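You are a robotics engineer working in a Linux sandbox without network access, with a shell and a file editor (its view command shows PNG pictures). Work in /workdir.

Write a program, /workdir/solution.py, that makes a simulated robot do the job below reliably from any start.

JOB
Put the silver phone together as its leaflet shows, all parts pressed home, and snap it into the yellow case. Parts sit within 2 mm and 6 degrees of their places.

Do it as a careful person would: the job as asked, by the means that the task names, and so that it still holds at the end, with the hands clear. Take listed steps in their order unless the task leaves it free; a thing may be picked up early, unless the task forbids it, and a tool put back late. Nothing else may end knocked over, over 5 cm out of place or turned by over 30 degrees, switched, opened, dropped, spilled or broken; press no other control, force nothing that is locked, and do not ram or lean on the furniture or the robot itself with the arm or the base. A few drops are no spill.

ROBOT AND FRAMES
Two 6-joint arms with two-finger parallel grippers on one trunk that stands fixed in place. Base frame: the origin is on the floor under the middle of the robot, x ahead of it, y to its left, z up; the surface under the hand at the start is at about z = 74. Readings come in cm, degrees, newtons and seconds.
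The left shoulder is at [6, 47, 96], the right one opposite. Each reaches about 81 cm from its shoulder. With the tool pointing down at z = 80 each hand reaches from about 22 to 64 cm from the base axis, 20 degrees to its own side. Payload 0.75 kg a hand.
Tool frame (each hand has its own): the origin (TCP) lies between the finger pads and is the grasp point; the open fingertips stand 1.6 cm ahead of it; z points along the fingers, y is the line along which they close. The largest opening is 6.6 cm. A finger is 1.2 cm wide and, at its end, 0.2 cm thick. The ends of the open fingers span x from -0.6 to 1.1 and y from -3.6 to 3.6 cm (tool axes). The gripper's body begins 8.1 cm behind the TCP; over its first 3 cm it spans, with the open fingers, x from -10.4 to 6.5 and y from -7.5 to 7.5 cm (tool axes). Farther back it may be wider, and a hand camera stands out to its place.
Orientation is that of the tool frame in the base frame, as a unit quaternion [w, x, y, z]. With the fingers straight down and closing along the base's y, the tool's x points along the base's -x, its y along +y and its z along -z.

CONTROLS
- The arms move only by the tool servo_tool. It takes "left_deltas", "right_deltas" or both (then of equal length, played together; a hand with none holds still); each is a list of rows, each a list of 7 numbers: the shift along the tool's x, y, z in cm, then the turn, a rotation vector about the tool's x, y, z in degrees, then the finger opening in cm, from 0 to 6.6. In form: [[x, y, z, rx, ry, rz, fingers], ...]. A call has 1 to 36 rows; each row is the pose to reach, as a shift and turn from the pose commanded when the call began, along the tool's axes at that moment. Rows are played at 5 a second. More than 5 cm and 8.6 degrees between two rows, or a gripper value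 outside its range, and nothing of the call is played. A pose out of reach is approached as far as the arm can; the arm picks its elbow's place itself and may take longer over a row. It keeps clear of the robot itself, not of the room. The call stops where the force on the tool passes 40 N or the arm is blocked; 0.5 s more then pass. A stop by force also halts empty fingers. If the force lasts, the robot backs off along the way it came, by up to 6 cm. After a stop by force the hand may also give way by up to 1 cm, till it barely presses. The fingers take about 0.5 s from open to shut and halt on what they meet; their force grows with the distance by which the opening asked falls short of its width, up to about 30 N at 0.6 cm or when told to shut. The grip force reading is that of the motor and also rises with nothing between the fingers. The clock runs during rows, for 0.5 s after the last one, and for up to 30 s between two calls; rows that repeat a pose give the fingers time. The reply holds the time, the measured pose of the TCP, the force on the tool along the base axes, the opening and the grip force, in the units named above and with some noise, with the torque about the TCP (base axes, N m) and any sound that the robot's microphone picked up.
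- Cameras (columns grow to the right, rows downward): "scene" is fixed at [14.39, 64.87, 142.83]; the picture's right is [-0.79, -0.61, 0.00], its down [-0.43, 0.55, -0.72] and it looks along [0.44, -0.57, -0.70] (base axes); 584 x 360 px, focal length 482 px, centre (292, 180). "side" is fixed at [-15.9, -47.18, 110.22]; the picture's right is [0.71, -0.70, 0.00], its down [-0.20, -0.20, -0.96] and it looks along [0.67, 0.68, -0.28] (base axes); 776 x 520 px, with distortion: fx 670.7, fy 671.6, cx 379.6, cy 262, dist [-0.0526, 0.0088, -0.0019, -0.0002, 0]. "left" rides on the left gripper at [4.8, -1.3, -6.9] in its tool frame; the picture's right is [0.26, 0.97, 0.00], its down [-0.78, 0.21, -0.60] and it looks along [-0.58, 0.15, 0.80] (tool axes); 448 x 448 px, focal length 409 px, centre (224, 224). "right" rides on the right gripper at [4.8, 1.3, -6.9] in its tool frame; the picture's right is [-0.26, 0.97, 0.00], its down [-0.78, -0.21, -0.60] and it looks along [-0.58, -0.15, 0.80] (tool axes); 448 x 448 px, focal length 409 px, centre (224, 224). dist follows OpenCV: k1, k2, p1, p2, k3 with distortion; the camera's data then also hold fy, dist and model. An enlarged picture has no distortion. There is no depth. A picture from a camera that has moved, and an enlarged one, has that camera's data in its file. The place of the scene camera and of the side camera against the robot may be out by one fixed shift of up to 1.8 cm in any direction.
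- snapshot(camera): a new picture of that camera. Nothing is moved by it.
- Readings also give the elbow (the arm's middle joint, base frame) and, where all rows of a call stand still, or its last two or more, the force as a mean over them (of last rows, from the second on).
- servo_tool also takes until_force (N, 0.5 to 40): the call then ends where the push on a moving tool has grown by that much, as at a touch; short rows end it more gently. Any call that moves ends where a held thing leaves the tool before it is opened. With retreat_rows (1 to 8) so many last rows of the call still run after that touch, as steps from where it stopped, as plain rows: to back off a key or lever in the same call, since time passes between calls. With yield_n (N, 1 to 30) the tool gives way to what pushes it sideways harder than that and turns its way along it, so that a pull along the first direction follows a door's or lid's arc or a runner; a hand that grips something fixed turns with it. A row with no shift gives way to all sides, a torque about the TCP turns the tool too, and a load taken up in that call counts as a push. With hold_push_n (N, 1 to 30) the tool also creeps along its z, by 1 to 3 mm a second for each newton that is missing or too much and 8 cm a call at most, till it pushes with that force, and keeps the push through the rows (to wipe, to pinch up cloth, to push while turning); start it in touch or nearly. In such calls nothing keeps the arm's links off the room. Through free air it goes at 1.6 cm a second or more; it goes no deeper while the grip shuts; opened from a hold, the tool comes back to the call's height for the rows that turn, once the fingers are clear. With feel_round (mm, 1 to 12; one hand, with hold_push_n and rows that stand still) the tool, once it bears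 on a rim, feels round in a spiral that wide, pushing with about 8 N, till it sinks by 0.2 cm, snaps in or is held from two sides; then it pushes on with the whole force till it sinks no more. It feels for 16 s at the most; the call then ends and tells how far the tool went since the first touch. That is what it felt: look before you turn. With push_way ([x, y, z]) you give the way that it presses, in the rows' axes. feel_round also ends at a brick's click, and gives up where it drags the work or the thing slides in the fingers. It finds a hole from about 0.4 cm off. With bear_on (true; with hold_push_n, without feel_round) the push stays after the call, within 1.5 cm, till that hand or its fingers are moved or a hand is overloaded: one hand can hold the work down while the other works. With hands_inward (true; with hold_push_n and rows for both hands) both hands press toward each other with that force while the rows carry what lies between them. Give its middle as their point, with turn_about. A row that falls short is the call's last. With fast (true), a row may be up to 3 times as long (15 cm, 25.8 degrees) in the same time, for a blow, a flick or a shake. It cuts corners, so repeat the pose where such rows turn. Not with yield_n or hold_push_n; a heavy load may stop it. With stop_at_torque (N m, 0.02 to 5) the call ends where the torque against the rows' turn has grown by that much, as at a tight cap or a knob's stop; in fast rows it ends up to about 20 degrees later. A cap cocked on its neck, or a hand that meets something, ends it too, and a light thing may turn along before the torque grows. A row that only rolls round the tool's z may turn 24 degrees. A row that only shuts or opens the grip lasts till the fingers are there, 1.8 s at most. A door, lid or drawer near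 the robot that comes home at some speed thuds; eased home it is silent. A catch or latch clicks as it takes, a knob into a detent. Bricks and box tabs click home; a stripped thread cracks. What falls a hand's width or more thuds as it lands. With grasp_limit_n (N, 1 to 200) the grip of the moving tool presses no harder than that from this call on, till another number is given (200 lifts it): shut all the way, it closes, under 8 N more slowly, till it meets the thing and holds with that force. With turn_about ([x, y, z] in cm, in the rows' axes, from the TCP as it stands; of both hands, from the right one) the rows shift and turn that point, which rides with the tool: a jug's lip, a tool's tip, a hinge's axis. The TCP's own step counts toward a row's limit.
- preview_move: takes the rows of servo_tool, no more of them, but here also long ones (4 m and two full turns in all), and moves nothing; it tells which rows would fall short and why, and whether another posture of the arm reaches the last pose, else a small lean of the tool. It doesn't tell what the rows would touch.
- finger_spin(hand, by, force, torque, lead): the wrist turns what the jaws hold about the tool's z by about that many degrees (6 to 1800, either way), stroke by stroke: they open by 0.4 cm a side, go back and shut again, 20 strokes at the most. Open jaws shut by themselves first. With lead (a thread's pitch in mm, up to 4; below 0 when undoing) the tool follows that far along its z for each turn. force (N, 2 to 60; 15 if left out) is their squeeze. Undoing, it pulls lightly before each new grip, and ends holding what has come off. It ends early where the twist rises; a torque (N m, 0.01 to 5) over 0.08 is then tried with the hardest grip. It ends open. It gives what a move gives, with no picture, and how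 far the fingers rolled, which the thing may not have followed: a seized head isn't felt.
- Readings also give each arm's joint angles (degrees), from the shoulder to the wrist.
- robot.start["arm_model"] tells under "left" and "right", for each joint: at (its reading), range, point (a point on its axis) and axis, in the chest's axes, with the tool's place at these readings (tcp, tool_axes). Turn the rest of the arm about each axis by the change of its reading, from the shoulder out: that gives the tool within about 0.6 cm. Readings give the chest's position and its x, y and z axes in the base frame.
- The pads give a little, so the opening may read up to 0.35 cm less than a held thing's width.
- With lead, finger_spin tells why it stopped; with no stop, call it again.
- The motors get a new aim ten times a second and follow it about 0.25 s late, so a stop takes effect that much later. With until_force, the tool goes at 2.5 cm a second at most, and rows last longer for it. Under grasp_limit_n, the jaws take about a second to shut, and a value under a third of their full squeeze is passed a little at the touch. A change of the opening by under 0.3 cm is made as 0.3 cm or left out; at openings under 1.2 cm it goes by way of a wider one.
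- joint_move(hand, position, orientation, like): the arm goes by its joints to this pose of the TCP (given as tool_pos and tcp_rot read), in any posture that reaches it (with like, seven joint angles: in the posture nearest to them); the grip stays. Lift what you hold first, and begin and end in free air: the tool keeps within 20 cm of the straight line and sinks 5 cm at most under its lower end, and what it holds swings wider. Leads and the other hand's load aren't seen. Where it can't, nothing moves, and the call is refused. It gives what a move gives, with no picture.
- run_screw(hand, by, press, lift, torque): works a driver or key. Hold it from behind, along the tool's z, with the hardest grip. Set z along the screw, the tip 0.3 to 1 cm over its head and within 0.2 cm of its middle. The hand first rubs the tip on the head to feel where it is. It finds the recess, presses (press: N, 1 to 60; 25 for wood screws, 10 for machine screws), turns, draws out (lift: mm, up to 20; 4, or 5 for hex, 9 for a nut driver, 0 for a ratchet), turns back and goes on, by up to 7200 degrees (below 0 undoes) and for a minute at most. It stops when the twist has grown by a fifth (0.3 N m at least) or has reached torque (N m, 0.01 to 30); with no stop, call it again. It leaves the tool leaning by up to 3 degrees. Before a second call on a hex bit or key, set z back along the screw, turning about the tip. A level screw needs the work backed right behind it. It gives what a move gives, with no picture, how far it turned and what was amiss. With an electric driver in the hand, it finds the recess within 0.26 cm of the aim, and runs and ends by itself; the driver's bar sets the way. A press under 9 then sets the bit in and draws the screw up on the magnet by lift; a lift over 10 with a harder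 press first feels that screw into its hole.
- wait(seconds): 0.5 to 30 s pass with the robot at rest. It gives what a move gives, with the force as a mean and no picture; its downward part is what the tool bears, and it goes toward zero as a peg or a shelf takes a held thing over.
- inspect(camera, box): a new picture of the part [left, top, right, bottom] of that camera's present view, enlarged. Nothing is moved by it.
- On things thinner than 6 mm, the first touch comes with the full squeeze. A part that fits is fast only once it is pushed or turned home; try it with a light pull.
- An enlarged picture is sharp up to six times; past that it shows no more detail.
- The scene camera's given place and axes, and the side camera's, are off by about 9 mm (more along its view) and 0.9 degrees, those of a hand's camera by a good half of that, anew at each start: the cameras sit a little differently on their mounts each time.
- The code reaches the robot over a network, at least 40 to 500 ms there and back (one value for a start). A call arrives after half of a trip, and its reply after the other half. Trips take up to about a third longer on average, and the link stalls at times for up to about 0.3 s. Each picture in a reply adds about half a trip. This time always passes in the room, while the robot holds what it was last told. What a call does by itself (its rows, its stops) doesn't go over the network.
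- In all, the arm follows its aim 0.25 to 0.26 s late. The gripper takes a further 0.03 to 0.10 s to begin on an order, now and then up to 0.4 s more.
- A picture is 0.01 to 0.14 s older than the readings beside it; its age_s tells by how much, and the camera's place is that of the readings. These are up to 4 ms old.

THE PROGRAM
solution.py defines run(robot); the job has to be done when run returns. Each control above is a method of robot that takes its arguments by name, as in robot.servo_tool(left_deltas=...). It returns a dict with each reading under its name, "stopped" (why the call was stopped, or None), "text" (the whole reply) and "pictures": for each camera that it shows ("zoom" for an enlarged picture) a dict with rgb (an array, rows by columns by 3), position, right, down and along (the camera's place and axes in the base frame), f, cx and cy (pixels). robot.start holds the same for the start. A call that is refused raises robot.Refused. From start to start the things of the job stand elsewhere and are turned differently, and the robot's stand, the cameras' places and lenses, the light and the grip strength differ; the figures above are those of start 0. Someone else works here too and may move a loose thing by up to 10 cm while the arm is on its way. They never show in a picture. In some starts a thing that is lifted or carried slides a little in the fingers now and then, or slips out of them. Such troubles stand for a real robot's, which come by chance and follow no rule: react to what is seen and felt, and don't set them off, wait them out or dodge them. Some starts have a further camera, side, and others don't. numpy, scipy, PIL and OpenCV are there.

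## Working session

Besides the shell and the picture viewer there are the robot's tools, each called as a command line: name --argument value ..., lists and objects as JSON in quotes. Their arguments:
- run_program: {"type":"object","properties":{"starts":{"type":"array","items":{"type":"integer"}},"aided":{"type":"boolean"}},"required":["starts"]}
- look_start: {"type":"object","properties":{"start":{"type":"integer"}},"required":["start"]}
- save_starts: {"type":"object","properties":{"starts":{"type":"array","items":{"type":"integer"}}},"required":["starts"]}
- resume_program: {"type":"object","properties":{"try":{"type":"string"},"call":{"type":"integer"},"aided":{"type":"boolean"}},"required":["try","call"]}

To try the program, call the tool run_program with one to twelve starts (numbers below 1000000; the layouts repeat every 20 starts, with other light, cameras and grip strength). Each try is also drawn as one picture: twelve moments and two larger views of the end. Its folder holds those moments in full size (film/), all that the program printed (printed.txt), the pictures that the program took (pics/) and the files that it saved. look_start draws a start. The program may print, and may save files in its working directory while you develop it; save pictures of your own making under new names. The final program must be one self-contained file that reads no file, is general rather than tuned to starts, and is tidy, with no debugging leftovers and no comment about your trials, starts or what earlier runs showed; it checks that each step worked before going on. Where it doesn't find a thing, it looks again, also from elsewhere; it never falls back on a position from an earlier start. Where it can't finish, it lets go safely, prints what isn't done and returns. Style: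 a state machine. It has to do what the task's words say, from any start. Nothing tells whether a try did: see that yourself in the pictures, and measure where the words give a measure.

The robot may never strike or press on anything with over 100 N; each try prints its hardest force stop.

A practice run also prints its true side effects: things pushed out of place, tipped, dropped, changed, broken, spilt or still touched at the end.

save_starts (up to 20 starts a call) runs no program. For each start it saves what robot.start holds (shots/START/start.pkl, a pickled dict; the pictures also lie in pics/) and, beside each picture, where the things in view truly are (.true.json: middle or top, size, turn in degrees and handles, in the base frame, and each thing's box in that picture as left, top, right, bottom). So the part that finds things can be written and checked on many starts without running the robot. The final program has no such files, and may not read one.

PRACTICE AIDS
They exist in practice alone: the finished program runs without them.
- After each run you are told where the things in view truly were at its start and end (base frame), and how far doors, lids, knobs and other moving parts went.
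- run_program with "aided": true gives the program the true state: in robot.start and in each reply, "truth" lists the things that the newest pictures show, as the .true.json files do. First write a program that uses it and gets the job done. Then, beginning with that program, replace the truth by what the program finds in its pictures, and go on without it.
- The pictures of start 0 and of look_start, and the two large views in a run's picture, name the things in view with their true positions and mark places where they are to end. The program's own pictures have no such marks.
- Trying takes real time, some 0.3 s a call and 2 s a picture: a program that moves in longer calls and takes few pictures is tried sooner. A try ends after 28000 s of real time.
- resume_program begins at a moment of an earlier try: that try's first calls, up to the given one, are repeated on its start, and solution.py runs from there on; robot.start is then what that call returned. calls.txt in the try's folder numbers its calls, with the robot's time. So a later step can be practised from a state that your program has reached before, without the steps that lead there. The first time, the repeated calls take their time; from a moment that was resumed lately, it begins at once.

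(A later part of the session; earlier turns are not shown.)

```bash
cd /workdir && head -c 29000 src/k_job.py
```

```text
# ---------------------------------------------------------------- the job, as a state machine

SETBACKS = 12       # that are borne in one step
PRESSINGS = 3       # before a thing that won't go home is taken out again
SLIDES = 3          # before a thing that lies askew in its seat is lifted out
STROKES = 3         # over a fallen part that can't be made out, before it is sought farther off
PUSHES = np.array([14, 21, 27])     # newtons with which a part is pressed, one after the other until it snaps in


class Job:
    """Each state is a method that does its share of the work and gives the next state."""

    def __init__(self, robot):
        self.robot, self.bench = robot, Bench(robot)
        self.planner = Planner(self.bench)
        self.steps = [*self.bench.parts, self.bench.frame]      # the things that have yet to go into their seats
        self.plan, self.origin = None, None
        self.arm, self.helper = self.bench.arms[0], None        # the arm at work, and the other one while their hands meet
        self.setbacks, self.fumbles, self.pressings, self.slides, self.seat_brought = 0, 0, 0, 0, False
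        self.flush = False      # whether the last push went all the way
        self.seat = None        # the present step's seat as last seen
        self.lie = None         # the thing's pose in the seat's axes, until it is touched
        self.stray, self.brushed = None, []     # a thing that is missing or can't be taken, and the spots that a finger has brushed over

    def run(self, state=None):
        state = state or self.survey
        while state:
            try:
                state = state()
            except (Trouble, self.robot.Refused) as trouble:
                print("Setback:", trouble)
                self.setbacks += 6 if isinstance(trouble, Gone) else 1
                state = self.back_off if self.setbacks < SETBACKS + 9 else None
        print("Not done: " + ", ".join(thing.name for thing in self.steps) if self.steps else "The phone is put together and in its case.")

    def survey(self):
        self.bench.survey()
        return self.choose

    def choose(self):
        """Decides what is moved next: the thing whose turn it is, or one that is in its way or out of reach."""
        if not self.steps or self.setbacks >= SETBACKS:
            return self.finish
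        bench, planner, thing = self.bench, self.planner, self.steps[0]
        for item in bench.loose:
            needed = item in (thing, thing.base)
            if item.lost and (needed or item.T is not None) or needed and item.half_seen and not bench.lying_on(item):
                self.stray = item
                return self.search
        troublesome = self.lie is None and len(self.brushed) < min(STROKES, self.setbacks // 2)
        if troublesome and thing.small and tilt_of(thing.T) > 8:
            self.stray, thing.lost = thing, True
            self.brushed.append(thing.T[:2, 3])
            return self.topple
        if self.lie is None and not thing.face_down and thing in bench.lying_on(thing.base):
            return self.check
        in_the_way = bench.lying_on(thing.base, thing) + bench.lying_on(thing)
        in_the_way += [thing.base for other in bench.lying(thing.base) if thing.base in bench.lying_on(other)]
        if in_the_way:
            self.plan = planner.set_aside(in_the_way[0])
        elif thing.face_down:
            self.plan = planner.pick_up(thing)
        else:
            seat_free = self.lie is None and not self.seat_brought
            self.plan = (seat_free and thing is bench.parts[0] and planner.bring_seat(self.steps, False)
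                         or planner.transfer(thing, 12, reach=STEADY + 1)
                         or seat_free and planner.bring_seat(self.steps, True)
                         or planner.transfer(thing, 35, reach=STEADY + 1)
                         or planner.transfer(thing, 35) or planner.bring_thing(thing))
        if self.plan is None:
            self.stray, self.lie = [*in_the_way, thing][0], None
            if self.setbacks >= 2 and not any(self.stray in bench.lying_on(other) for other in bench.lying() if other in bench.loose):
                return self.push
            thing.lost, thing.base.lost = True, True
            raise Trouble("there is no way to move the " + self.stray.name)
        self.arm = self.plan.arm
        return self.size_up if self.plan.site is None and thing.wide and self.lie is None else self.grasp

    def search(self):
        """Looks for the missing thing. A small one that has fallen and can't be made out may stand on edge."""
        bench, thing, pictures = self.bench, self.stray, []
        if thing.T is None or not thing.small or len(self.brushed) >= STROKES:
            bench.seek(thing)
        elif not bench.look_for(thing, pictures=pictures):
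            self.brushed.append(bench.strange_spot(pictures, thing.T[:2, 3], self.brushed) if pictures else thing.T[:2, 3])
            return self.topple
        return self.choose

    def topple(self):
        """Brushes over the spot where a part seems to stand on edge or to lean, so that it falls flat."""
        print("Brushing over the spot where it may stand:", self.stray.name)
        self.sweep(*self.planner.stroke(self.stray, self.brushed[-1], self.arm, 70 * len(self.brushed)))
        return self.search

    def push(self):
        """Pushes a thing that no hand can take to where there is more room."""
        thing = self.stray
        print("Pushing it into the open:", thing.name)
        self.setbacks, thing.lost = self.setbacks + 1, True
        arm, start, end = self.planner.push(thing, self.arm)
        self.sweep(arm, start, end)
        thing.T = pose(0.7 * (end - start)[:3, 3]) @ thing.T
        return self.search

    def sweep(self, arm, start, end):
        self.arm = arm
        self.bench.hover(arm, start, 2.5, 0)
        arm.glide(raised(start, 0.2), stride=0.8)
        arm.ease(start, 0.2, 0.06, turn=5, tries=6)
        arm.glide(end, stride=0.4)
        self.bench.rise(arm)
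        arm.glide(backed(arm.hand, 6))

    def size_up(self):
        """Measures a seat that the thing will hide from the camera, with the hand as it will be held there."""
        thing, planned = self.plan.thing, self.plan.goal
        self.bench.hover(self.arm, planned @ self.plan.grasp.hand, 3, OPEN)
        self.seat = self.bench.measure(self.arm, thing.base, 2) @ thing.seat
        return self.grasp if norm(between(planned, self.seat)[:2]) < 1 else self.choose

    def grasp(self):
        bench, arm, thing, grasp = self.bench, self.arm, self.plan.thing, self.plan.grasp
        lie, self.lie = self.lie if thing is self.steps[0] else None, None
        mark, offset = (thing, np.eye(4)) if lie is None or thing.wide else (thing.base, thing.seat @ lie)      # what the camera goes by
        planned, play = thing.T, (grasp.opening - grasp.width) / 2
        shunned = self.planner.shunned
        shunned.append(planned @ grasp.hand)        # until it has worked
        bench.hover(arm, planned @ grasp.hand, 3, max(grasp.opening, 4.5))
        T = bench.measure(arm, mark, 2) @ offset
        if norm(between(planned, T) * (1, 1, 2, 0.15, 0.15, 0.1)) > 1.2 or bench.lying_on(thing):
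            self.setbacks += 0.5
            shunned.pop()
            return self.choose
        over = lambda height: raised(T @ grasp.hand, height)
        arm.glide(over(thing.size[2] + 0.7), grasp.opening, 1.2)
        T = bench.measure(arm, mark, 0.6, height=0.12 if mark.level else 0.25) @ offset
        if play > 0.3:
            arm.ease(over(thing.size[2] + 0.7), play / 2, 0.6, turn=2)
            arm.glide(over(0.05), stride=0.5)
        else:
            arm.glide(over(grasp.bite + 0.4), stride=0.5)
            arm.ease(over(grasp.bite + 0.25), 0.05, 0.1)
        for leeway in (0.065, 0.065, 0.065 + 0.3 * grasp.bite * thing.level):       # the fingertips may stand on the ground
            arm.ease(over(0), min(0.12, play / 2), 0.05, turn=2, tries=12)
            T = bench.follow(arm, mark, T @ inv(offset)) @ offset
            miss = arm.hand[:3, 3] - over(0)[:3, 3]
            beside = norm(miss[:2]) < 0.2 and -0.1 < miss[2] < leeway
            if beside or miss[2] > 0.25:
                break
        shunned[-1] = over(0)
        if not beside:
            raise Trouble("the fingers can't get beside the " + thing.name)
        shallow = grasp.bite < 0.1 and self.plan.shove is None      # then it takes a light pinch, with the fingertips on the ground
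        if shallow:
            arm.glide(over(-0.28), stride=0.5)
        arm.load, arm.held = thing, pose((0, between(over(0), arm.hand)[1], 0)) @ inv(arm.hand) @ T
        self.origin, self.fumbles = T, 0
        if self.plan.shove is not None:
            self.seat = T @ inv(lie)
            return self.slide
        arm.clasp(grasp, thing.squeeze / 2 if shallow else thing.squeeze)
        if not self.holding():
            raise Trouble("the fingers missed the " + thing.name)
        self.peel()
        covered = max(0, TRUNK_EDGE[0] - carry(T, thing.corners())[:, 0].min())
        if covered:
            arm.glide(pose((covered, 0, 0)) @ over(0.3), stride=0.8)
        arm.glide(pose((covered, 0, 0)) @ over(1.5), stride=0.8)
        bench.rise(arm)
        self.look_at_load(0.25)
        shunned.pop()
        return self.lower

    def slide(self):
        """Slides the thing into its seat: lightly pinched, or squeezed against the frame if it clings to that."""
        arm, self.slides, self.pressings = self.arm, self.slides + 1, 0
        if self.plan.thing.snaps:
            arm.jaws(0, grasp_limit_n=4)
            arm.ease(self.seat @ self.plan.shove @ inv(arm.held), 0.04, 0.06, arm.held[:3, 3], tries=10)
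        else:
            arm.jaws(self.plan.grasp.width - 0.9, grasp_limit_n=30)
            arm.jaws(self.plan.grasp.opening)
        self.let_go(raised(self.seat, 0.08))
        return self.check

    def peel(self):
        """Frees a held part that may cling to the frame. It is tipped up, and the table holds back the frame's far side."""
        arm, hand, frame = self.arm, self.arm.hand, self.bench.frame
        if arm.load.snaps or np.any(np.abs((inv(frame.T) @ hand @ arm.held)[:3, 3]) > frame.size * (0.5, 0.5, 1.5)):
            return
        way = hand[:3, 1] * (1, 1, 0) * np.sign(hand[:3, 1] @ (frame.T - hand)[:3, 3])
        pivot = hand[:3, 3] + way * arm.opening / 2
        arm.jaws(0, grasp_limit_n=30)
        for most in (30, 42):
            turns = [(rot(np.cross((0, 0, 1), way) * angle), angle / 100) for angle in np.linspace(0, most, 4)[1:]]
            path = [raised(pose(pivot - turn @ pivot, turn) @ hand, lift) for turn, lift in turns]
            path = [tipped for tipped in path if self.planner.strain(arm, tipped) < math.inf
                    and all(arm.angles_for(raised(tipped, z)) is not None for z in (0, 0.8))]
            for stage in [*path, raised([hand, *path][-1], 0.8), raised(hand, 1.5)]:
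                arm.glide(stage, stride=0.5)
            if self.bench.still_lies(arm, frame):
                return
            arm.glide(raised(hand, 0.15), stride=0.5)
        self.let_go(arm.hand @ arm.held)
        raise Lost(frame)

    def holding(self):
        return self.arm.load is not None and self.arm.holds(self.plan.grasp.width)

    def look_at_load(self, half, picture=None):
        """Measures how the thing sits between the fingers, for it may have slid."""
        arm, thing = self.arm, self.arm.load
        if not self.holding():
            raise Trouble("the " + thing.name + " has slipped out")
        picture = picture or arm.look(carry(arm.hand @ arm.held, thing.corners(0.5)))
        spread = (half, half, half / 2, 3, 3, 3)
        found = refine(picture, thing.shape, inv(arm.mount) @ arm.held, spread, half)
        if found.score < 0.8:
            plane, spread = camera_of(picture) @ inv(arm.mount) @ arm.held, (0.3, 0.3, 0.3, 9, 9, 3)
            fits = hunt(picture, thing, plane, 1.2, 4, (-0.3, 0, 0.2), spread)
            if max(fit_.score for fit_ in [found, *fits]) < 0.65:      # it may have swung round between the fingertips
                swings = [pose(turn=rot([0, side * angle, 0])) for angle in range(6, 45, 6) for side in (1, -1)]
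                fits += [refine(picture, thing.shape, inv(arm.mount) @ swing @ arm.held, spread, 0.4) for swing in swings]
            found = max([found, *fits], key=lambda f: f.merit)
        if found.score < 0.55:
            raise Trouble("the " + thing.name + " can't be made out between the fingers")
        arm.held = arm.mount @ found.T

    def lower(self):
        """Brings the thing just over its seat or site, and lets it go there."""
        bench, arm, plan, thing = self.bench, self.arm, self.plan, self.plan.thing
        seating = plan.site is None
        if seating and thing.face_down:
            return self.offer
        if seating and thing.base.lost:
            bench.seek(thing.base)
        goal = plan.goal
        over = lambda height: raised(goal, height) @ inv(arm.held)
        if seating:
            goal = self.seat = self.peek_at_seat(over(0))
        bench.hover(arm, over(0))
        self.look_at_load(0.15)
        if self.planner.strain(arm, over(0)) == math.inf and self.planner.strain(arm, goal @ plan.grasp.hand) < math.inf:
            return self.put_back
        height = self.planner.release_height(thing, over(0), plan.grasp.width, thing.drop if seating else 0.0) + 0.06
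        arm.glide(over(height + 1.0), stride=1.2)
        arm.glide(over(height + 0.1), stride=0.5)
        across, turn = (0.055 if thing.snaps else 0.04, np.clip(2.5 / thing.size.max(), 0.25, 1.2)) if seating else (0.5, 5)
        for _ in range(6):
            if seating:
                picture = arm.look(carry(goal, thing.corners(1.5)))
                self.look_at_load(0.1, picture)
                if not thing.wide:
                    goal = bench.follow(arm, thing.base, goal @ inv(thing.seat), picture) @ thing.seat
            if arm.ease(over(height), across, 0.08, arm.held[:3, 3], turn, 10) < (0.13 if seating else 1):
                break
            if arm.hand[2, 3] > over(height + 0.15)[2, 3]:
                raise Trouble("something is in the way of the " + thing.name)
        else:
            raise Trouble("the " + thing.name + " won't come to rest over its seat")
        self.let_go(raised(goal, 0.15 * seating), not seating)
        self.pressings = self.slides = 0
        if seating:
            return self.check
        bench.rise(arm)
        arm.jaws(OPEN)
        self.seat_brought = thing is self.steps[0].base
        bench.measure(arm, thing, 1.5)
        return self.choose

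    def offer(self):
        """Holds a thing that lay face down out to the other hand."""
        giver = self.arm
        taker = next(arm for arm in self.bench.arms if arm is not giver)
        self.bench.park(taker)
        giving, taking = self.planner.meeting(giver, taker)
        giver.glide(raised(giver.hand, giving[2, 3] + 6 - giver.hand[2, 3]), stride=3)
        giver.glide(raised(backed(giving, 8), 6), stride=3)
        giver.glide(giving, stride=2)
        self.helper, taker.parked = taker, False
        taker.glide(raised(backed(taking, 8), 6), OPEN)
        taker.glide(backed(taking, 3.5), stride=2)
        return self.take_over

    def take_over(self):
        """The other hand takes the thing from its face's side."""
        giver, taker, thing = self.arm, self.helper, self.plan.thing
        face = copy.copy(thing)
        face.turn_over()
        T = self.sight_face(face, giver.hand @ giver.held @ pose((0, 0, thing.size[2]), rot([180, 0, 0])), 1.5, 180)
        grasp = min(face.grasps, key=lambda way: way.cost + norm(between(taker.hand, T @ way.hand)[3:]) / 10)
        site = self.planner.resting_place(face, taker, grasp)
        for gap in (1.2, 0.6, 0, 0):
            taker.glide(backed(T @ grasp.hand, gap + 0.1), grasp.opening, 0.6)
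            if taker.ease(backed(T @ grasp.hand, gap), 0.08 + gap / 10, 0.08 + gap / 10, turn=3) == math.inf:
                raise Trouble("the fingers can't get beside the " + thing.name)
            T = self.sight_face(face, T, 0.2 + gap / 3, 3)
        taker.clasp(grasp, thing.squeeze)
        if not taker.holds(grasp.width):
            raise Trouble("the fingers missed the " + thing.name)
        thing.turn_over()
        giver.load, taker.load, taker.held = None, thing, inv(taker.hand) @ T
        self.arm, self.helper, self.plan, self.origin = taker, giver, Plan(thing, taker, grasp, 0), site
        self.part_hands()
        self.look_at_load(0.25)
        return self.lower if self.planner.serves(taker, self.plan.goal @ grasp.hand) else self.put_back

    def sight_face(self, face, T, half, swing):
        picture = self.helper.look(carry(T, face.corners(half)))
        fits = hunt(picture, face, T, half, swing, (-half / 2, 0, half / 2), (half, half, half, 4, 4, 4))
        if not fits or fits[0].score < 0.55:
            raise Trouble("the face of the " + face.name + " can't be made out")
        return camera_of(picture) @ fits[0].T

    def part_hands(self):
        """The helper lets go and draws back, and the arm at work turns its hand down again."""
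        arm, helper, self.helper = self.arm, self.helper, None
        helper.jaws(helper.opening + 1.2)
        helper.glide(backed(helper.hand, 2), stride=1)
        helper.glide(raised(backed(helper.hand, 6), 6), OPEN)
        self.bench.park(helper)
        arm.glide(raised(backed(arm.hand, 8), 6), stride=3)
        arm.glide(flat(*arm.hand[:3, 3], 0) @ DOWN, stride=3)

    def peek_at_seat(self, hand):
        """Looks past the load at its seat. Under a wide one, the earlier and fuller view counts if the seat hasn't moved."""
        bench, arm, thing = self.bench, self.arm, self.plan.thing
        bench.travel(arm, bench.vantage(arm, bench.above(hand), thing.base))
        seat = bench.measure(arm, thing.base, 2, arm.look(), height=0.14) @ thing.seat
        return self.seat if thing.wide and norm(between(self.seat, seat) * (1, 1, 0, 0, 0, 0.15)) < 0.3 else seat

    def let_go(self, T, level=False):
        arm, thing = self.arm, self.arm.load
        arm.jaws(max(arm.opening + LET_GO, 1.2))
        arm.load, self.flush = None, False
        self.bench.map.place(thing, T, FLAT if level else ADRIFT)
        thing.level = level
        arm.glide(raised(arm.hand, 1.5), stride=0.8)

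    def check(self):
        """Looks how the thing lies in or by its seat: from two sides, unless it has snapped in."""
        bench, thing = self.bench, self.steps[0]
        self.arm, hand = self.planner.poke(thing.T @ pose((0, 0, thing.size[2])), self.arm)
        bench.hover(self.arm, hand, 2.5, OPEN)
        self.seat, found = bench.measure_in_seat(self.arm, thing)
        self.lie = found.T
        if self.snapped() and norm(self.lie[:2, 3]) < 0.6:
            return self.next_step
        if not thing.wide:
            bench.hover(self.arm, self.planner.other_side(self.arm, hand), 2.5)
            self.seat, second = bench.measure_in_seat(self.arm, thing)
            self.lie = fuse(found, second)
        home = self.lies_within(0.15, 4, 0.6) and self.flush if thing.wide else self.lies_within(0.15, 5, 0.05) and self.pressings
        if home and not (thing.snaps and self.pressings < PRESSINGS):
            if thing.snaps:
                print("No snap was heard, but it sits flush:", thing.name)
            return self.next_step
        if self.pressings < PRESSINGS and (home or self.lies_within(*thing.slack * (1 + 0.18 * self.slides), 0.6)):
            return self.press
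        return self.set_right

    def snapped(self):
        return sum(arm.snaps for arm in self.bench.arms) > 0

    def lies_within(self, offset, turn, height):
        lie = self.lie
        return np.abs(lie[:2, 3]).max() < offset and abs(yaw_of(lie)) < turn and lie[2, 3] < height and tilt_of(lie) < 18

    def set_right(self):
        """A thing with one edge in its seat is to be slid home. Any other is lifted out and laid in anew."""
        thing, lie = self.steps[0], self.lie
        print("Not yet in its seat:", thing.name)
        self.setbacks += 0.5
        if self.slides < SLIDES and self.lies_within(0.5, 10, 0.28):
            level = flat(*lie[:3, 3], yaw_of(lie))
            thing.T = thing.base.T @ thing.seat @ level
            self.plan = self.planner.slide(thing, lie) if thing.snaps else self.planner.squeeze(thing, lie)
            if self.plan:
                self.arm, self.lie = self.plan.arm, level
                return self.grasp
        thing.T = thing.base.T @ thing.seat @ lie
        return self.choose

    def press(self):
        """Presses the thing home, harder and harder if it is one that snaps in."""
        thing = self.steps[0]
        forces = (PUSHES if thing.snaps else PUSHES[self.pressings:][:1]) + self.pressings
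        self.pressings, self.flush, self.lie = self.pressings + 1, True, None
        for along in (0, -4, 4) if thing.wide and self.pressings > 1 else (0,):
            arm, hand = self.planner.poke(self.seat @ pose((along, 0, thing.size[2])), self.arm)
            self.arm = arm
            self.bench.hover(arm, hand, 2.5, 0)
            arm.glide(raised(hand, 1.3), stride=1.2)
            arm.glide(raised(hand, 0.45), stride=0.5)
            arm.ease(raised(hand, 0.35), 0.1, 0.25, turn=5)
            self.flush &= arm.bear_down(hand, forces) < hand[2, 3] + 0.11
            arm.glide(raised(hand, 2), stride=1)
            if self.snapped():
                break
        thing.T = raised(thing.base.T @ thing.seat, 0.03)
        return self.check

    def next_step(self):
        thing = self.steps.pop(0)
        thing.base.take_in(thing)
        self.bench.loose.remove(thing)
        self.setbacks, self.pressings, self.seat_brought, self.lie = 0, 0, False, None
        self.brushed, self.planner.shunned = [], []
        for arm in self.bench.arms:
            arm.snaps = 0
        print("Pressed home:", thing.name)
        return self.choose

    def back_off(self):
        """After a setback: gets the hand clear, and goes on with what it still holds or starts the move anew."""
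        arm, thing, self.lie = self.arm, self.arm.load, None
        if self.bench.area is None:
            return self.survey
        if self.helper is not None:
            self.part_hands()
        if thing is not None and self.holding():
            self.peel()
            self.bench.rise(arm)
            self.fumbles += 1
            return self.lower if self.fumbles < 3 and self.setbacks < SETBACKS else self.put_back
        if thing is not None:
            thing.T, thing.lost, arm.load, self.flush = arm.hand @ arm.held, True, None, False
            arm.jaws(arm.opening + 0.6)
        self.bench.rise(arm)
        return self.choose

    def put_back(self):
        """Sets the thing down where it was taken. If it has swung round in the fingers, that turns it back."""
        arm, thing, hand = self.arm, self.arm.load, self.origin @ self.plan.grasp.hand
        self.setbacks += 0.5
        arm.glide(raised(arm.hand, 0.2 * thing.size.max()), stride=2)
        arm.glide(raised(hand, arm.hand[2, 3] - hand[2, 3]), stride=3)
        arm.glide(raised(hand, 0.2), stride=0.5)
        self.let_go(self.origin)
        thing.lost = True
        return self.choose

    def finish(self):
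        for arm in self.bench.arms:
            self.bench.park(arm)


def run(robot):
    Job(robot).run()
```

```bash
cd /workdir && cat src/e_arm.py src/f_map.py; cat tr.py
```

```text
# ---------------------------------------------------------------- an arm

JOINTS = [0, 1, 3, 4, 5, 6]     # waist, shoulder, elbow, forearm roll, wrist pitch and roll among the readings
STIFFNESS = np.array([430, 430, 520, 700, 700, 700])    # N cm for each degree that a joint is short of its aim
SAG = np.array([[0, -0.07, -0.22, 0, -0.03, 0], [0, -0.0284, 0, 0, 0, 0]])          # degrees by which a joint's aim must lead it
FRICTION = np.array([[0.15, 0.42, 0.42, 0.18, 0.29, 0.23], [0, 0.0153, 0, 0, 0, 0]])    # and more to move it; fixed and for each cm of reach
NIMBLE = np.array([0.17, 0.15, 0.15, 0.35, 0.35, 1.5])      # how freely each joint is used for the last millimetres
URGE = np.array([1.0, 0.95, 0.8, 0.9, 0.8, 0.6])            # the share of its friction by which it is then led
SLIGHT = np.array([0.04, 0.07, 0.07, 0.08, 0.11, 0.12])     # and the step under which that share is less
TRUNK_EDGE = (17.8, 82)                 # x and z of the trunk's front edge, which can stand over the table
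TRUNK_FRONT, TRUNK_TOP = 17.3, 92       # the robot keeps these points of its gripper (tool axes) out of its trunk
GRIPPER = np.array([(x, y * side, z) for side in (1, -1) for x, y, z in
                    [(6.4, 3, -8.9), (2.5, 8, -8.9), (-2.5, 8, -8.9), (-6.2, 3, -8.9), (-10.4, 2, -15)]])


def off_trunk(tool):
    points = carry(tool, GRIPPER)
    return np.maximum(points[:, 0] - TRUNK_FRONT, points[:, 2] - TRUNK_TOP).min()


class Trouble(Exception):
    """A step can't go on as planned."""


class Arm:
    """One arm. 'hand' is where the fingertips truly are: the readings, mended by what the camera has shown."""

    def __init__(self, robot, side):
        self.robot, self.side = robot, side
        start, model = robot.start, robot.start["arm_model"][side]
        chest = pose(start["chest position"], np.array(start["chest axes"]).T)
        axes = np.array(model["axis"])[JOINTS] @ chest[:3, :3].T
        self.axes = axes / np.linalg.norm(axes, axis=1, keepdims=True)
        self.pivots = carry(chest, np.array(model["point"])[JOINTS])
        self.shoulder = self.pivots[1]
        self.home, self.limits = np.array(model["at"])[JOINTS], np.array(model["range"])[JOINTS]
        self.home_tool = self.tool_of(start)
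        self.errors = np.zeros(15)      # of the joints' zeros, of the fingertips' place on the wrist and of the shoulder's place
        self.q = self.home
        self.read(start)
        self.aim, self.aim_known, self.grip, self.parked = self.tool, False, OPEN, False
        self.berth = flat(26, math.copysign(34, self.shoulder[1]), 100, 0) @ DOWN       # where it waits
        self.snaps = 0      # that were heard while this arm moved, less those that popped open again
        self.load, self.held = None, None       # the thing between the fingers, and its pose in the hand's axes
        picture = Picture(start["pictures"][side])
        self.given_mount = inv(self.tool) @ picture.given
        self.lens = picture
        self.mount = inv(find_mount(picture, self.opening, inv(TIP) @ self.given_mount).T)

    # Readings and geometry.

    def tool_of(self, reply):
        w, x, y, z = reply[self.side + "_tcp_rot"]
        return pose(reply[self.side + "_tool_pos"], Rotation.from_quat([x, y, z, w]).as_matrix())

    def read(self, reply):
        self.tool, self.clock = self.tool_of(reply), reply["clock"]
        self.q = self.solve(self.tool, np.array(reply[self.side + "_joint angles"])[JOINTS])
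        self.opening = reply[self.side + "_grip_width"]
        self.force = np.array(reply[self.side + "_wrist_force"])

    def chain(self, q):
        """The tool's pose at these joint angles, and its change with each of them."""
        T, axes, pivots = np.eye(4), [], []
        for axis, pivot, angle in zip(self.axes, self.pivots, q - self.home):
            axes.append(T[:3, :3] @ axis)
            pivots.append(carry(T, pivot))
            R = rot(axis * angle)
            T = T @ pose(pivot - R @ pivot, R)
        T = T @ self.home_tool
        return T, np.c_[np.radians(np.cross(axes, T[:3, 3] - pivots)), axes].T

    def solve(self, tool, q):
        for _ in range(25):
            T, J = self.chain(q)
            miss = np.r_[tool[:3, 3] - T[:3, 3], rotvec(tool @ inv(T))]
            if norm(miss) < 1e-4:
                break
            step = np.linalg.solve(J.T @ J + 1e-6 * np.eye(6), J.T @ miss)
            q = q + step * min(1, 20 / np.abs(step).max())
        return q

    def hand_at(self, q, errors=None):
        errors = self.errors if errors is None else errors
        return pose(errors[12:]) @ nudge(self.chain(q + errors[:6])[0] @ TIP, errors[6:12])

    @property
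    def hand(self):
        return self.hand_at(self.q)

    def levers(self, point):
        """How far this point, riding on the hand, moves for a degree of each joint."""
        tool, J = self.chain(self.q + self.errors[:6])
        return J[:3] + np.radians(np.cross(J[3:].T, point - self.errors[12:] - tool[:3, 3])).T

    def stretch(self, hand):
        """How far the wrist is from the shoulder with the fingertips there."""
        return norm(carry(hand, (0, 0, -21.6)) - self.shoulder)

    def bearing(self, point):
        return math.degrees(math.atan2(point[1] - self.shoulder[1], point[0] - self.shoulder[0]))

    def angles_for(self, hand, spare=0.0):
        """The joint readings that put the fingertips there with so many degrees to spare, or None."""
        if self.stretch(hand) > 62:
            return None
        tool = pose(-self.errors[12:]) @ hand @ inv(nudge(TIP, self.errors[6:12]))
        q = np.array([self.home[0], 25, 85, 0, 70, self.home[5]])
        q[0] += wrap(self.bearing(carry(hand, (0, 0, -21.6))) - self.bearing(self.chain(q)[0][:3, 3])) * self.axes[0, 2]
        T, J = self.chain(q)
        q[5] += yaw_of(tool @ inv(T)) * np.sign(J[5, 5])
        q = self.solve(tool, q)
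        if norm(between(self.chain(q)[0], tool)) > 0.01:
            return None
        q = wrap(q - self.errors[:6])
        room = np.minimum(q - self.limits[:, 0], self.limits[:, 1] - q).min()
        free = room > 2 + spare / 4 and q[2] > 18 + spare and q[4] > 8 + spare / 2
        return q if free and off_trunk(self.chain(q)[0]) > 0.4 + spare / 15 else None

    # Moves.

    def play(self, aims, grip=None, **options):
        """Sends the tool through these commanded poses."""
        self.grip = self.grip if grip is None else float(np.clip(grip, 0, OPEN))
        path = [self.aim]
        for aim in aims:
            last, step = path[-1], between(path[-1], aim)
            count = max(1, math.ceil(norm(step[:3]) / 4.7), math.ceil(norm(step[3:]) / 8.2))
            path += [nudge(last, step * k / count) for k in range(1, count + 1)]
        for first in range(1, len(path), 20):
            part = path[first:first + 20]
            rows = [[*map(float, between(self.aim, T)), self.grip] for T in part]
            reply = self.robot.servo_tool(**{self.side + "_deltas": rows}, **options)
            self.read(reply)
            self.aim = part[-1]
            self.snaps += sum(line.count("snap") - line.count("pop") for line in reply["text"].splitlines() if line.startswith("heard"))
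            if reply["stopped"] or "as far as the arm can" in reply["text"]:
                self.aim, self.aim_known = self.tool, False
                raise Trouble(reply["stopped"] or "the " + self.side + " arm fell short")

    def command(self, q, way=0):
        """The pose to command for these joint angles, with each joint led by that share of its friction."""
        reach = (1, norm((carry(self.chain(q)[0], (0, 0, -20)) - self.shoulder)[:2]))
        return self.chain(q + reach @ SAG + way * (reach @ FRICTION))[0]

    def reset_aim(self):
        """Goes a little higher by the joints, through free air. The commanded pose is known afterwards."""
        q = self.angles_for(raised(self.hand, 2))
        self.aim = self.command(self.q if q is None else q)
        x, y, z, w = Rotation.from_matrix(self.aim[:3, :3]).as_quat().tolist()
        self.read(self.robot.joint_move(hand=self.side, position=self.aim[:3, 3].tolist(), orientation=[w, x, y, z],
                                        like=self.robot.start[self.side + "_joint angles"]))
        self.aim_known = True

    def glide(self, hand, grip=None, stride=4.0):
        """Takes the fingertips there along a straight line, and leaves the joints at rest."""
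        goal = self.angles_for(hand)
        if goal is None:
            raise Trouble("the " + self.side + " arm can't reach that far")
        start, (A, B) = self.q, (self.tool, self.chain(goal)[0])
        count = max(1, math.ceil(norm(B[:3, 3] - A[:3, 3]) / stride), math.ceil(np.abs(goal - start).max() / 7))
        path = [start]
        for t in np.arange(1, count + 1) / count:
            q = start + t * (goal - start)
            tool = pose(A[:3, 3] + t * (B[:3, 3] - A[:3, 3]), self.chain(q)[0][:3, :3])
            while t < 1 and off_trunk(tool) < 0.6:
                tool[0, 3] += 0.2
            straight = self.solve(tool, q)
            path.append(straight if np.abs(straight - q).max() < 30 and straight[2] > 15 else q)
        ways = np.clip(np.diff(path, axis=0) / 0.1, -1, 1)
        aims = [self.command(q, way) for q, way in zip(path[1:], ways)]
        self.play(aims + [self.command(goal, 0.9 * ways[-1])] * (1 if stride < 2 else 2) + [self.command(goal)], grip)

    def ease(self, hand, across, upward, point=(0, 0, 0), turn=1.0, tries=20):
        """Eases a point of the hand to its place in this pose, to within so many cm and degrees.

        Gives how far it dipped below that place on the way, or infinity if it didn't get there."""
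        trim, lows = np.zeros(6), []
        for _ in range(tries):
            here = carry(self.hand, point)
            miss, twist = carry(hand, point) - here, rotvec(hand @ inv(self.hand))
            lows.append(miss[2])
            if norm(miss[:2]) < across and abs(miss[2]) < upward and abs(twist[2]) < turn:
                return max(lows)
            if len(lows) > 4 and max(lows[-4:]) < -0.13 and lows[-1] < lows[-4] + 0.1:      # it stands on something
                break
            scale = np.array([0.05, 0.05, 0.05, 0.5, 0.5, 0.3])
            effects = np.r_[self.levers(here), self.chain(self.q)[1][3:]] / scale[:, None]
            step = np.linalg.lstsq(np.r_[effects, np.diag(1 / NIMBLE)], np.r_[np.r_[miss, twist] / scale, np.zeros(6)], rcond=None)[0]
            goal, lead = self.q + step, URGE * np.clip(step / SLIGHT, -1, 1)
            # The arm ignores very small changes of its command, so the shoulder's aim is first moved within its friction.
            wake = np.r_[lead[0], lead[1] - math.copysign(0.35, lead[1]), lead[2:]]
            self.play([self.command(goal + trim, way) for way in (wake, lead, lead, 0)])
            trim = np.clip(trim + 0.6 * (goal - self.q), -1.5, 1.5)
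        return math.inf

    def jaws(self, grip, **options):
        self.play([self.aim] * 2, grip, **options)

    def clasp(self, grasp, squeeze):
        self.jaws(min(grasp.opening, grasp.width + 0.4))
        self.jaws(0, grasp_limit_n=squeeze)

    def holds(self, width):
        return self.grip == 0 and self.opening > 0.05 and abs(self.opening - width) < 0.45

    def bear_down(self, hand, forces):
        """Presses straight down there with each force in turn until something snaps, and only then eases off.

        Gives the height of the fingertips at the hardest push."""
        q, snaps = self.angles_for(hand), self.snaps
        lead = np.degrees(self.levers(hand[:3, 3]).T @ (0, 0, -1)) / STIFFNESS
        for before, force in zip([0, *forces], forces):
            goals = [q + push * lead for push in [*np.linspace(before, force, 6), force, force]]
            self.play([self.command(goal, np.clip((goal - self.q) / 0.4, -1, 1)) for goal in goals])
            if self.snaps > snaps:
                break
        low = self.hand[2, 3]
        self.play([self.command(q + share * force * lead) for share in (0.6, 0.3, 0)])
        return low

    # Pictures.

    def look(self, points=None):
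        """A picture of the hand's camera, enlarged round these points (base frame) if any are given."""
        if points is None:
            picture = Picture(self.robot.snapshot(camera=self.side)["pictures"][self.side])
        else:
            size = len(self.lens.rgb)
            pixels = self.lens.project(carry(inv(self.hand @ self.mount), points)).clip(0, size)
            half = int(np.clip(np.ptp(pixels, axis=0).max() / 2 + 12, size / 12 + 1, size / 2))
            u, v = np.clip((pixels.min(0) + pixels.max(0)) / 2, half, size - half).astype(int).tolist()
            reply = self.robot.inspect(camera=self.side, box=[u - half, v - half, u + half, v + half])
            picture = Picture(reply["pictures"]["zoom"])
        return self.adopt(picture)

    def adopt(self, picture):
        picture.arm, picture.q = self, self.solve(picture.given @ inv(self.given_mount), self.q)
        cover_fingers(picture, self.mount, self.opening)
        camera = self.hand_at(picture.q) @ self.mount
        x, z = camera[0, 3] - TRUNK_EDGE[0], camera[2, 3] - TRUNK_EDGE[1]
        if x < 5 and z > 1:
            picture.cover_beyond((z, 0, -x) @ camera[:3, :3])
        return picture

    def viewpoint(self, point, distance, swing=0.0):
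        """A pose of the hand from which its camera looks at this point, as nearly from above as the arm allows."""
        for lean in (14, 7, 0, -10, -20, -30):
            hand = flat(0, 0, 0, self.bearing(point) + swing) @ pose(turn=rot([0, lean, 0])) @ DOWN
            hand[:3, 3] = point - carry(hand @ self.mount, (0, 0, distance))
            if self.angles_for(hand, 10) is not None:
                return hand
        return None


# ---------------------------------------------------------------- where things lie, and how the arms err

ARM_DOUBT = np.array([1.5, 1, 1, 3, 3, 3, 0.1, 0.1, 0.1, 0.5, 0.5, 0.7, 0.5, 0.5, 0.2])
PLAY = np.array([0.07, 0.07, 0.07, 0.15, 0.15, 0.15])       # what a calibrated hand may still be out by
SIZE_DOUBT = 0.0006     # by how much a thing may look too large, in radians


class Map:
    """A Kalman filter over the errors of both arms and the poses of the things."""

    def __init__(self, arms, things):
        self.arms, self.things = arms, things
        self.slot = {arm: np.arange(15) + 15 * k for k, arm in enumerate(arms)}
        self.slot.update({thing: np.arange(6) + 15 * len(arms) + 6 * k for k, thing in enumerate(things)})
        self.doubt = np.diag(np.r_[np.tile(ARM_DOUBT, len(arms)), np.ones(6 * len(things))] ** 2)

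    def place(self, thing, T, spread):
        i = self.slot[thing]
        self.doubt[i], self.doubt[:, i] = 0, 0
        self.doubt[i, i] = np.square(spread)
        thing.T = T

    def loosen(self, item, spread):
        i = self.slot[item]
        self.doubt[i, i] += np.square(spread)

    def predict(self, arm, q, thing):
        """The thing in the camera's axes, its change with the filter's state, and the covariance of the hand's play."""
        hand = arm.hand_at(q)
        T = inv(hand @ arm.mount) @ thing.T
        H = np.zeros((6, len(self.doubt)))
        H[:, self.slot[thing]] = np.eye(6)
        H[:, self.slot[arm]] = np.transpose([between(T, inv(arm.hand_at(q, arm.errors + step) @ arm.mount) @ thing.T)
                                             for step in 0.01 * np.eye(15)]) / 0.01
        G = H[:, self.slot[arm][6:12]]
        return T, H, G @ np.diag(PLAY ** 2) @ G.T

    def spread(self, arm, q, thing):
        T, H, play = self.predict(arm, q, thing)
        return np.sqrt(np.diag(H @ self.doubt @ H.T + play))

    def learn(self, arm, q, thing, found):
        """Takes in a fit of the thing in a picture from these joint angles."""
        info, pull = found.info / 6, found.pull / 6
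        total = np.zeros(len(self.doubt))
        for _ in range(3):
            T, H, play = self.predict(arm, q, thing)
            ray = np.r_[inv(T)[:3, 3], 0, 0, 0]
            play += np.outer(ray, ray) * (SIZE_DOUBT * norm(ray) / thing.size.max()) ** 2
            gain = self.doubt @ H.T @ np.linalg.inv(np.eye(6) + info @ (H @ self.doubt @ H.T + play))
            step = gain @ (info @ (between(T, found.T) + H @ total) + pull) - total
            total += step
            for item in self.arms:
                item.errors = item.errors + step[self.slot[item]]
            for item in self.things:
                if item.T is not None:
                    item.T = nudge(item.T, step[self.slot[item]])
        self.doubt -= gain @ info @ H @ self.doubt
        self.doubt = (self.doubt + self.doubt.T) / 2
from dev import *
import dev,os,traceback
CFG=json.load(open('/workdir/cfg.json')) if os.path.exists('/workdir/cfg.json') else {}
LOG=[]; IMS=[]; LAB=[]
def log(*a):
    s=' '.join(str(x) for x in a); open('log.txt','a').write(s+'\n')
class Counted:
    def __init__(s,robot,n=0):
        s.robot,s.n,s.start,s.Refused=robot,n,robot.start,robot.Refused; s.truth={t['name']:t for t in robot.start.get('truth',[])}; s.clock=robot.start['clock']; s.pics=0; s.when={}
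    def __getattr__(s,k):
        f=getattr(s.robot,k)
        def g(**kw):
            s.n+=1
            try: r=f(**kw)
            except s.Refused as e: log('  [%d] refused'%s.n,e); raise
            s.clock=r.get('clock',s.clock); s.pics+=k in('snapshot','inspect'); s.last=r
            for t in r.get('truth',[]): s.truth[t['name']]=t; s.when[t['name']]=s.n
            if r.get('stopped'): log('  [%d] stopped:'%s.n,r['stopped'])
            for l in r.get('text','').split('\n'):
                if l.startswith('heard'): log('  [%d]'%s.n,l)
            return r
        return g
NAMES={'frame':'silver phone frame','case':'yellow phone case','logic':'green logic board','shield':'steel shield lid','earpiece':'earpiece speaker','camera':'camera module','charger':'blue charging board','motor':'vibration motor','speaker':'square loudspeaker','battery':'slim red battery','screen':'black touch screen'}
J=[None]
def true(thing):
    r=J[0].robot; t=r.truth.get(NAMES.get(thing.key)) or next((v for k,v in r.truth.items() if thing.key in k),None)
    return t
def tstr(thing):
    t=true(thing)
    return '' if not t else f"true {t['centre'][:2]} z{t['foot_top_z']} yaw {t['yaw']} tilt {t.get('tilt')}"
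def pstr(T): return f"({T[0,3]:.2f},{T[1,3]:.2f},{T[2,3]:.2f}) yaw {yaw_of(T):.1f} tilt {tilt_of(T):.1f}"
def show(im,label): IMS.append(im); LAB.append(f'{J[0].robot.n} {label}')
_note=Bench.note
def note(self,picture,thing,found,*a,**k):
    old=thing.T; T=_note(self,picture,thing,found,*a,**k)
    log(f'  [{J[0].robot.n}] see {thing.key} s{found.score:.2f} v{found.seen:.2f}',pstr(T),'' if old is None else f'moved {between(old,T)}',tstr(thing))
    if len(found.found)==len(thing.shape.top): show(draw(picture,thing.shape,found.T,found.found,False,400),thing.key)
    else: show(draw(picture,thing.shape,found.T,None,False,400),thing.key)
    return T
Bench.note=note
_match=Bench.match
def match(self,picture,thing,*a,**k):
    try: return _match(self,picture,thing,*a,**k)
    except Lost:
        p,sh,f=max(RF[-3:],key=lambda r:r[2].merit); log('  measure failed',thing.key,round(f.score,2),round(f.seen,2),tstr(thing))
        show(draw(p,sh,f.T,f.found,False,400),'LOST '+thing.key); raise
Bench.match=match
def vec(T): return between(np.eye(4),T)
_fuse=dev.fuse
def fuse(a,b):
    T=_fuse(a,b); log('  FUSED',vec(a.T),vec(b.T),'=>',vec(T),tstr(J[0].steps[0])); return T
dev.fuse=fuse
_follow=Bench.follow
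def follow(self,arm,thing,T,*a,**k):
    RF.clear(); R=_follow(self,arm,thing,T,*a,**k); p,sh,f=RF[0]; show(draw(p,sh,f.T,f.found,False,400),'follow '+thing.key)
    log(f'  [{arm.robot.n}] follow {thing.key} s{f.score:.2f} v{f.seen:.2f}',between(T,R)); return R
Bench.follow=follow
_refine=dev.refine; RF=[]
def refine(picture,shape,*a,**k):
    f=_refine(picture,shape,*a,**k); RF.append((picture,shape,f)); del RF[:-12]; return f
dev.refine=refine
_lal=Job.look_at_load
def look_at_load(self,*a,**k):
    old=self.arm.held; RF.clear()
    try: return _lal(self,*a,**k)
    finally:
        if RF:
            p,sh,f=max(RF,key=lambda r:r[2].merit); show(draw(p,sh,f.T,f.found,False,400),'held')
            log(f'  [{self.robot.n}] held s{f.score:.2f} v{f.seen:.2f} moved',between(old,self.arm.held),'opening',self.arm.opening,pstr(self.arm.hand@self.arm.held),tstr(self.arm.load))
Job.look_at_load=look_at_load
_ease=Arm.ease; MISSED=set()
def ease(self,hand,across,upward,point=(0,0,0),*a,**k):
    job=J[0]; key=self.load and self.load.key
    if key in str(CFG.get('miss','')).split(',') and sys._getframe(1).f_code.co_name=='lower' and job.plan.site is None and key not in MISSED:
        rng=np.random.default_rng(int(abs(job.robot.start['left_tool_pos'][0])*1000)+len(key)*7+ord(key[0])+CFG.get('seed',0)); ang=rng.choice(8)*np.pi/4; d=rng.uniform(.12,.2)*np.array([np.cos(ang),np.sin(ang),0])
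        hand=pose(job.seat[:3,:3]@d)@hand; MISSED.add(key); log('  MISS on purpose',key,d)
    n=self.robot.n; m=lambda:np.r_[carry(hand,point)-carry(self.hand,point),between(self.hand,hand)[5]]; m0=m()
    r=_ease(self,hand,across,upward,point,*a,**k); log(f'  [{self.robot.n}] ease {self.robot.n-n} calls',m0,'->',m(),r); return r
Arm.ease=ease
_glide=Arm.glide; DROPPED=set()
def glide(self,hand,*a,**k):
    job=J[0]; key=self.load and self.load.key; names=[f.name for f in traceback.extract_stack()[-9:]]
    if key and key in str(CFG.get('drop','')).split(',') and key not in DROPPED and 'lower' in names and norm(hand[:2,3]-self.hand[:2,3])>3 and key==job.steps[0].key:
        DROPPED.add(key); rng=np.random.default_rng(int(abs(job.robot.start['left_tool_pos'][0])*1000)+len(key)*7+ord(key[0])+CFG.get('seed',0))
        if rng.random()<CFG.get('chance',100)/100:
            f=rng.uniform(.1,1); end=job.plan.goal@job.plan.grasp.hand; P=self.hand[:3,3]+f*(end-self.hand)[:3,3]*(1,1,0)
            mid=pose(P,nudge(self.hand,f*between(self.hand,hand))[:3,:3]); tip=np.r_[rng.normal(size=2)*(14 if self.load.size.max()<5.5 else 4),0].clip(-25,25)
            mid=next((m for m in (mid@pose(turn=rot(tip)),mid,self.hand) if self.angles_for(m,3) is not None and job.planner.strain(self,m)<math.inf),self.hand)
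            _glide(self,mid,None,3); self.jaws(self.opening+.9); self.jaws(0); log('  DROP on purpose',key,pstr(mid@self.held)); self.aim,self.aim_known=self.tool,False
            raise Trouble('dropped on purpose')
    return _glide(self,hand,*a,**k)
Arm.glide=glide
_bear=Arm.bear_down
def bear_down(self,hand,forces):
    n=self.robot.n; r=_bear(self,hand,forces); force=forces[self.robot.n-n-2]; log(f'  [{self.robot.n}] bear {force}',self.hand[:3,3]-hand[:3,3],'low %.2f'%(r-hand[2,3]),REC[-2]['force']); return r
Arm.bear_down=bear_down
_play=Arm.play; REC=[]
def play(self,aims,grip=None,**o):
    q0,t0,A=self.q,self.clock,self.solve(self.aim,self.q); aims=list(aims); Q=[]
    for T in aims: Q.append(self.solve(T,Q[-1] if Q else A))
    try: return _play(self,aims,grip,**o)
    finally:
        l=self.robot.last
        REC.append(dict(n=self.robot.n,side=self.side,t0=t0,t=self.clock,q0=q0,q=self.q,aim0=A,aims=np.array(Q),raw=np.array(l[self.side+'_joint angles'])[JOINTS],force=self.force,torque=np.array(l[self.side+'_torque']),load=self.load and self.load.key,who=sys._getframe(1).f_code.co_name,J=self.chain(self.q)[1],tool=self.tool))
Arm.play=play
_peer=Bench.peer; VIEWS=[]
def peer(self,*a,**k):
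    p=_peer(self,*a,**k)
    if p is not None and CFG.get('views'): VIEWS.append(p)
    return p
Bench.peer=peer
_ss=Bench.strange_spot
def strange_spot(self,pictures,near,apart):
    s=_ss(self,pictures,near,apart); log('  STRANGE',s,'near',near,tstr(J[0].stray))
    for p in pictures:
        im=p.rgb.astype(np.uint8).copy(); cv2.circle(im,tuple(p.project(carry(inv(camera_of(p)),[[*s,TABLE+.6]]))[0].astype(int).tolist()),20,(255,0,0),1); show(im,'strange')
    return s
Bench.strange_spot=strange_spot
_po=Bench.pick_out
def pick_out(self,picture,thing,*a):
    r=_po(self,picture,thing,*a); log(f'  [{J[0].robot.n}] pick_out',thing.key,'back' if thing.face_down else 'face',[(round(f.merit,2),(camera_of(z)@f.T)[:3,3].round(1).tolist(),round(tilt_of(camera_of(z)@f.T)))+((bool(is_plain(z,thing,f.T,.17,10)),) if thing.face_down else ()) for z,f in r]); return r
Bench.pick_out=pick_out
_clasp=Arm.clasp
def clasp(self,grasp,squeeze):
    _clasp(self,grasp,squeeze); log(f'  [{self.robot.n}] clasp',self.side,'width %.2f'%grasp.width,'opening',self.opening,'force',self.robot.last[self.side+'_gripper_force'])
Arm.clasp=clasp
_sf=Job.sight_face
def sight_face(self,face,T,*a):
    RF.clear()
    try:
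        R=_sf(self,face,T,*a); log(f'  [{self.robot.n}] face',between(T,R),'in hand',vec(inv(self.helper.hand)@R@DOWN)); return R
    finally:
        p,sh,f=max(RF,key=lambda r:r[2].merit); show(draw(p,sh,f.T,f.found,False,400),'face %.2f'%f.score)
Job.sight_face=sight_face
_park=Bench.park
def park(self,arm):
    _park(self,arm); job=J[0]
    if sys._getframe(1).f_code.co_name=='part_hands' and job.arm.load: job.look_at_load(0.25); log('   grip',job.robot.last.get(job.arm.side+'_gripper_force'))
Bench.park=park
def attach(job,r):
    job.robot=r
    for a in job.bench.arms: a.robot=r
def flush(name):
    if IMS:
        sheet(IMS,name+'.jpg',min(4,len(IMS)),400,LAB); IMS.clear(); LAB.clear()
class Stop(Exception): pass
def traced(name):
    f=getattr(Job,name)
    def g(self):
        r=self.robot; attach(self,None)
        for a in self.bench.arms: a.lens.blurs={}; a.lens.rgb=a.lens.rgb.astype(np.uint8)
        pickle.dump((self,name,r.truth),open(f'ck_{r.n}.pkl','wb')) if r.n!=getattr(r,'saved',-1) else None
        r.saved=r.n; attach(self,r)
        key=self.steps[0].key if self.steps else '-'
        if CFG.get('until')==f'{name} {key}' or CFG.get('until')==key or r.clock>CFG.get('clock',1e9) or self.setbacks>=CFG.get('setbacks',99): raise Stop
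        J.append(len(self.steps))
        if J[1]-J[-1]>=CFG.get('steps',99): raise Stop
        log(f'[{r.n}] t={r.clock:.0f} {name.upper()} {key}'); t=time.process_time(); n=r.n
        try: return f(self)
        except (Trouble,r.Refused) as e: log('  TROUBLE',e); print(f'[{r.n}] {name} {key}:',end=' '); raise
        finally:
            flush(f's{n:04d}_{name}_{key}')
            if name=='check' and self.lie is not None: log('  LIE',key,vec(self.lie),'true tilt',(true(self.steps[0]) or {}).get('tilt'))
            if name in("choose","set_right") and self.plan:
                p=self.plan; log(f'  plan {p.thing.key} {p.arm.side} turn {yaw_of(p.grasp.hand@DOWN):.0f} at {p.grasp.hand[:3,3]} lean {p.grasp.lean} room {p.grasp.opening-p.grasp.width:.1f} bite {p.grasp.bite:.2f} cost {p.cost:.2f}','seat' if p.site is None else 'site '+pstr(p.site),f'cpu {time.process_time()-t:.1f}')
    g.__name__=name; g.plain=f; setattr(Job,name,g)
for _n in CFG.get('states','survey choose search topple push size_up grasp lower check set_right press next_step back_off put_back slide offer take_over finish').split():
    if hasattr(Job,_n): traced(_n)
def go(robot):
    if CFG.get('run'):
        if CFG.get('calls'): CFG['run'],CFG['call']=[(a,int(b)) for a,b in (x.split(':') for x in CFG['calls'].split(',')) if os.path.basename(os.getcwd()).split('_')[1]==a.split('_')[1]][0]
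        job,name,truth=pickle.load(open(f"/workdir/runs/{CFG['run']}/ck_{CFG['call']}.pkl",'rb')); r=Counted(robot,CFG['call']); r.truth={**truth,**r.truth}; attach(job,r)

        if os.path.exists('/workdir/patch.py'): exec(open('/workdir/patch.py').read(),{**globals(),'job':job})
        state=getattr(job,CFG.get("state") or name)
    else: r=Counted(robot); job=Job(r); state=None
    J[0]=job
    try: job.run(state)
    except Stop: print('stopped by cfg')
    except Exception: traceback.print_exc(); flush('crash')
    pickle.dump(REC,open('rec.pkl','wb'))
    if VIEWS:
        attach(job,None)
        for p in VIEWS: p.blurs={}; p.rgb=p.rgb.astype(np.uint8)
        pickle.dump((job,VIEWS),open('views.pkl','wb'))
    print('calls',r.n,'pics',r.pics,'clock',round(r.clock))
```

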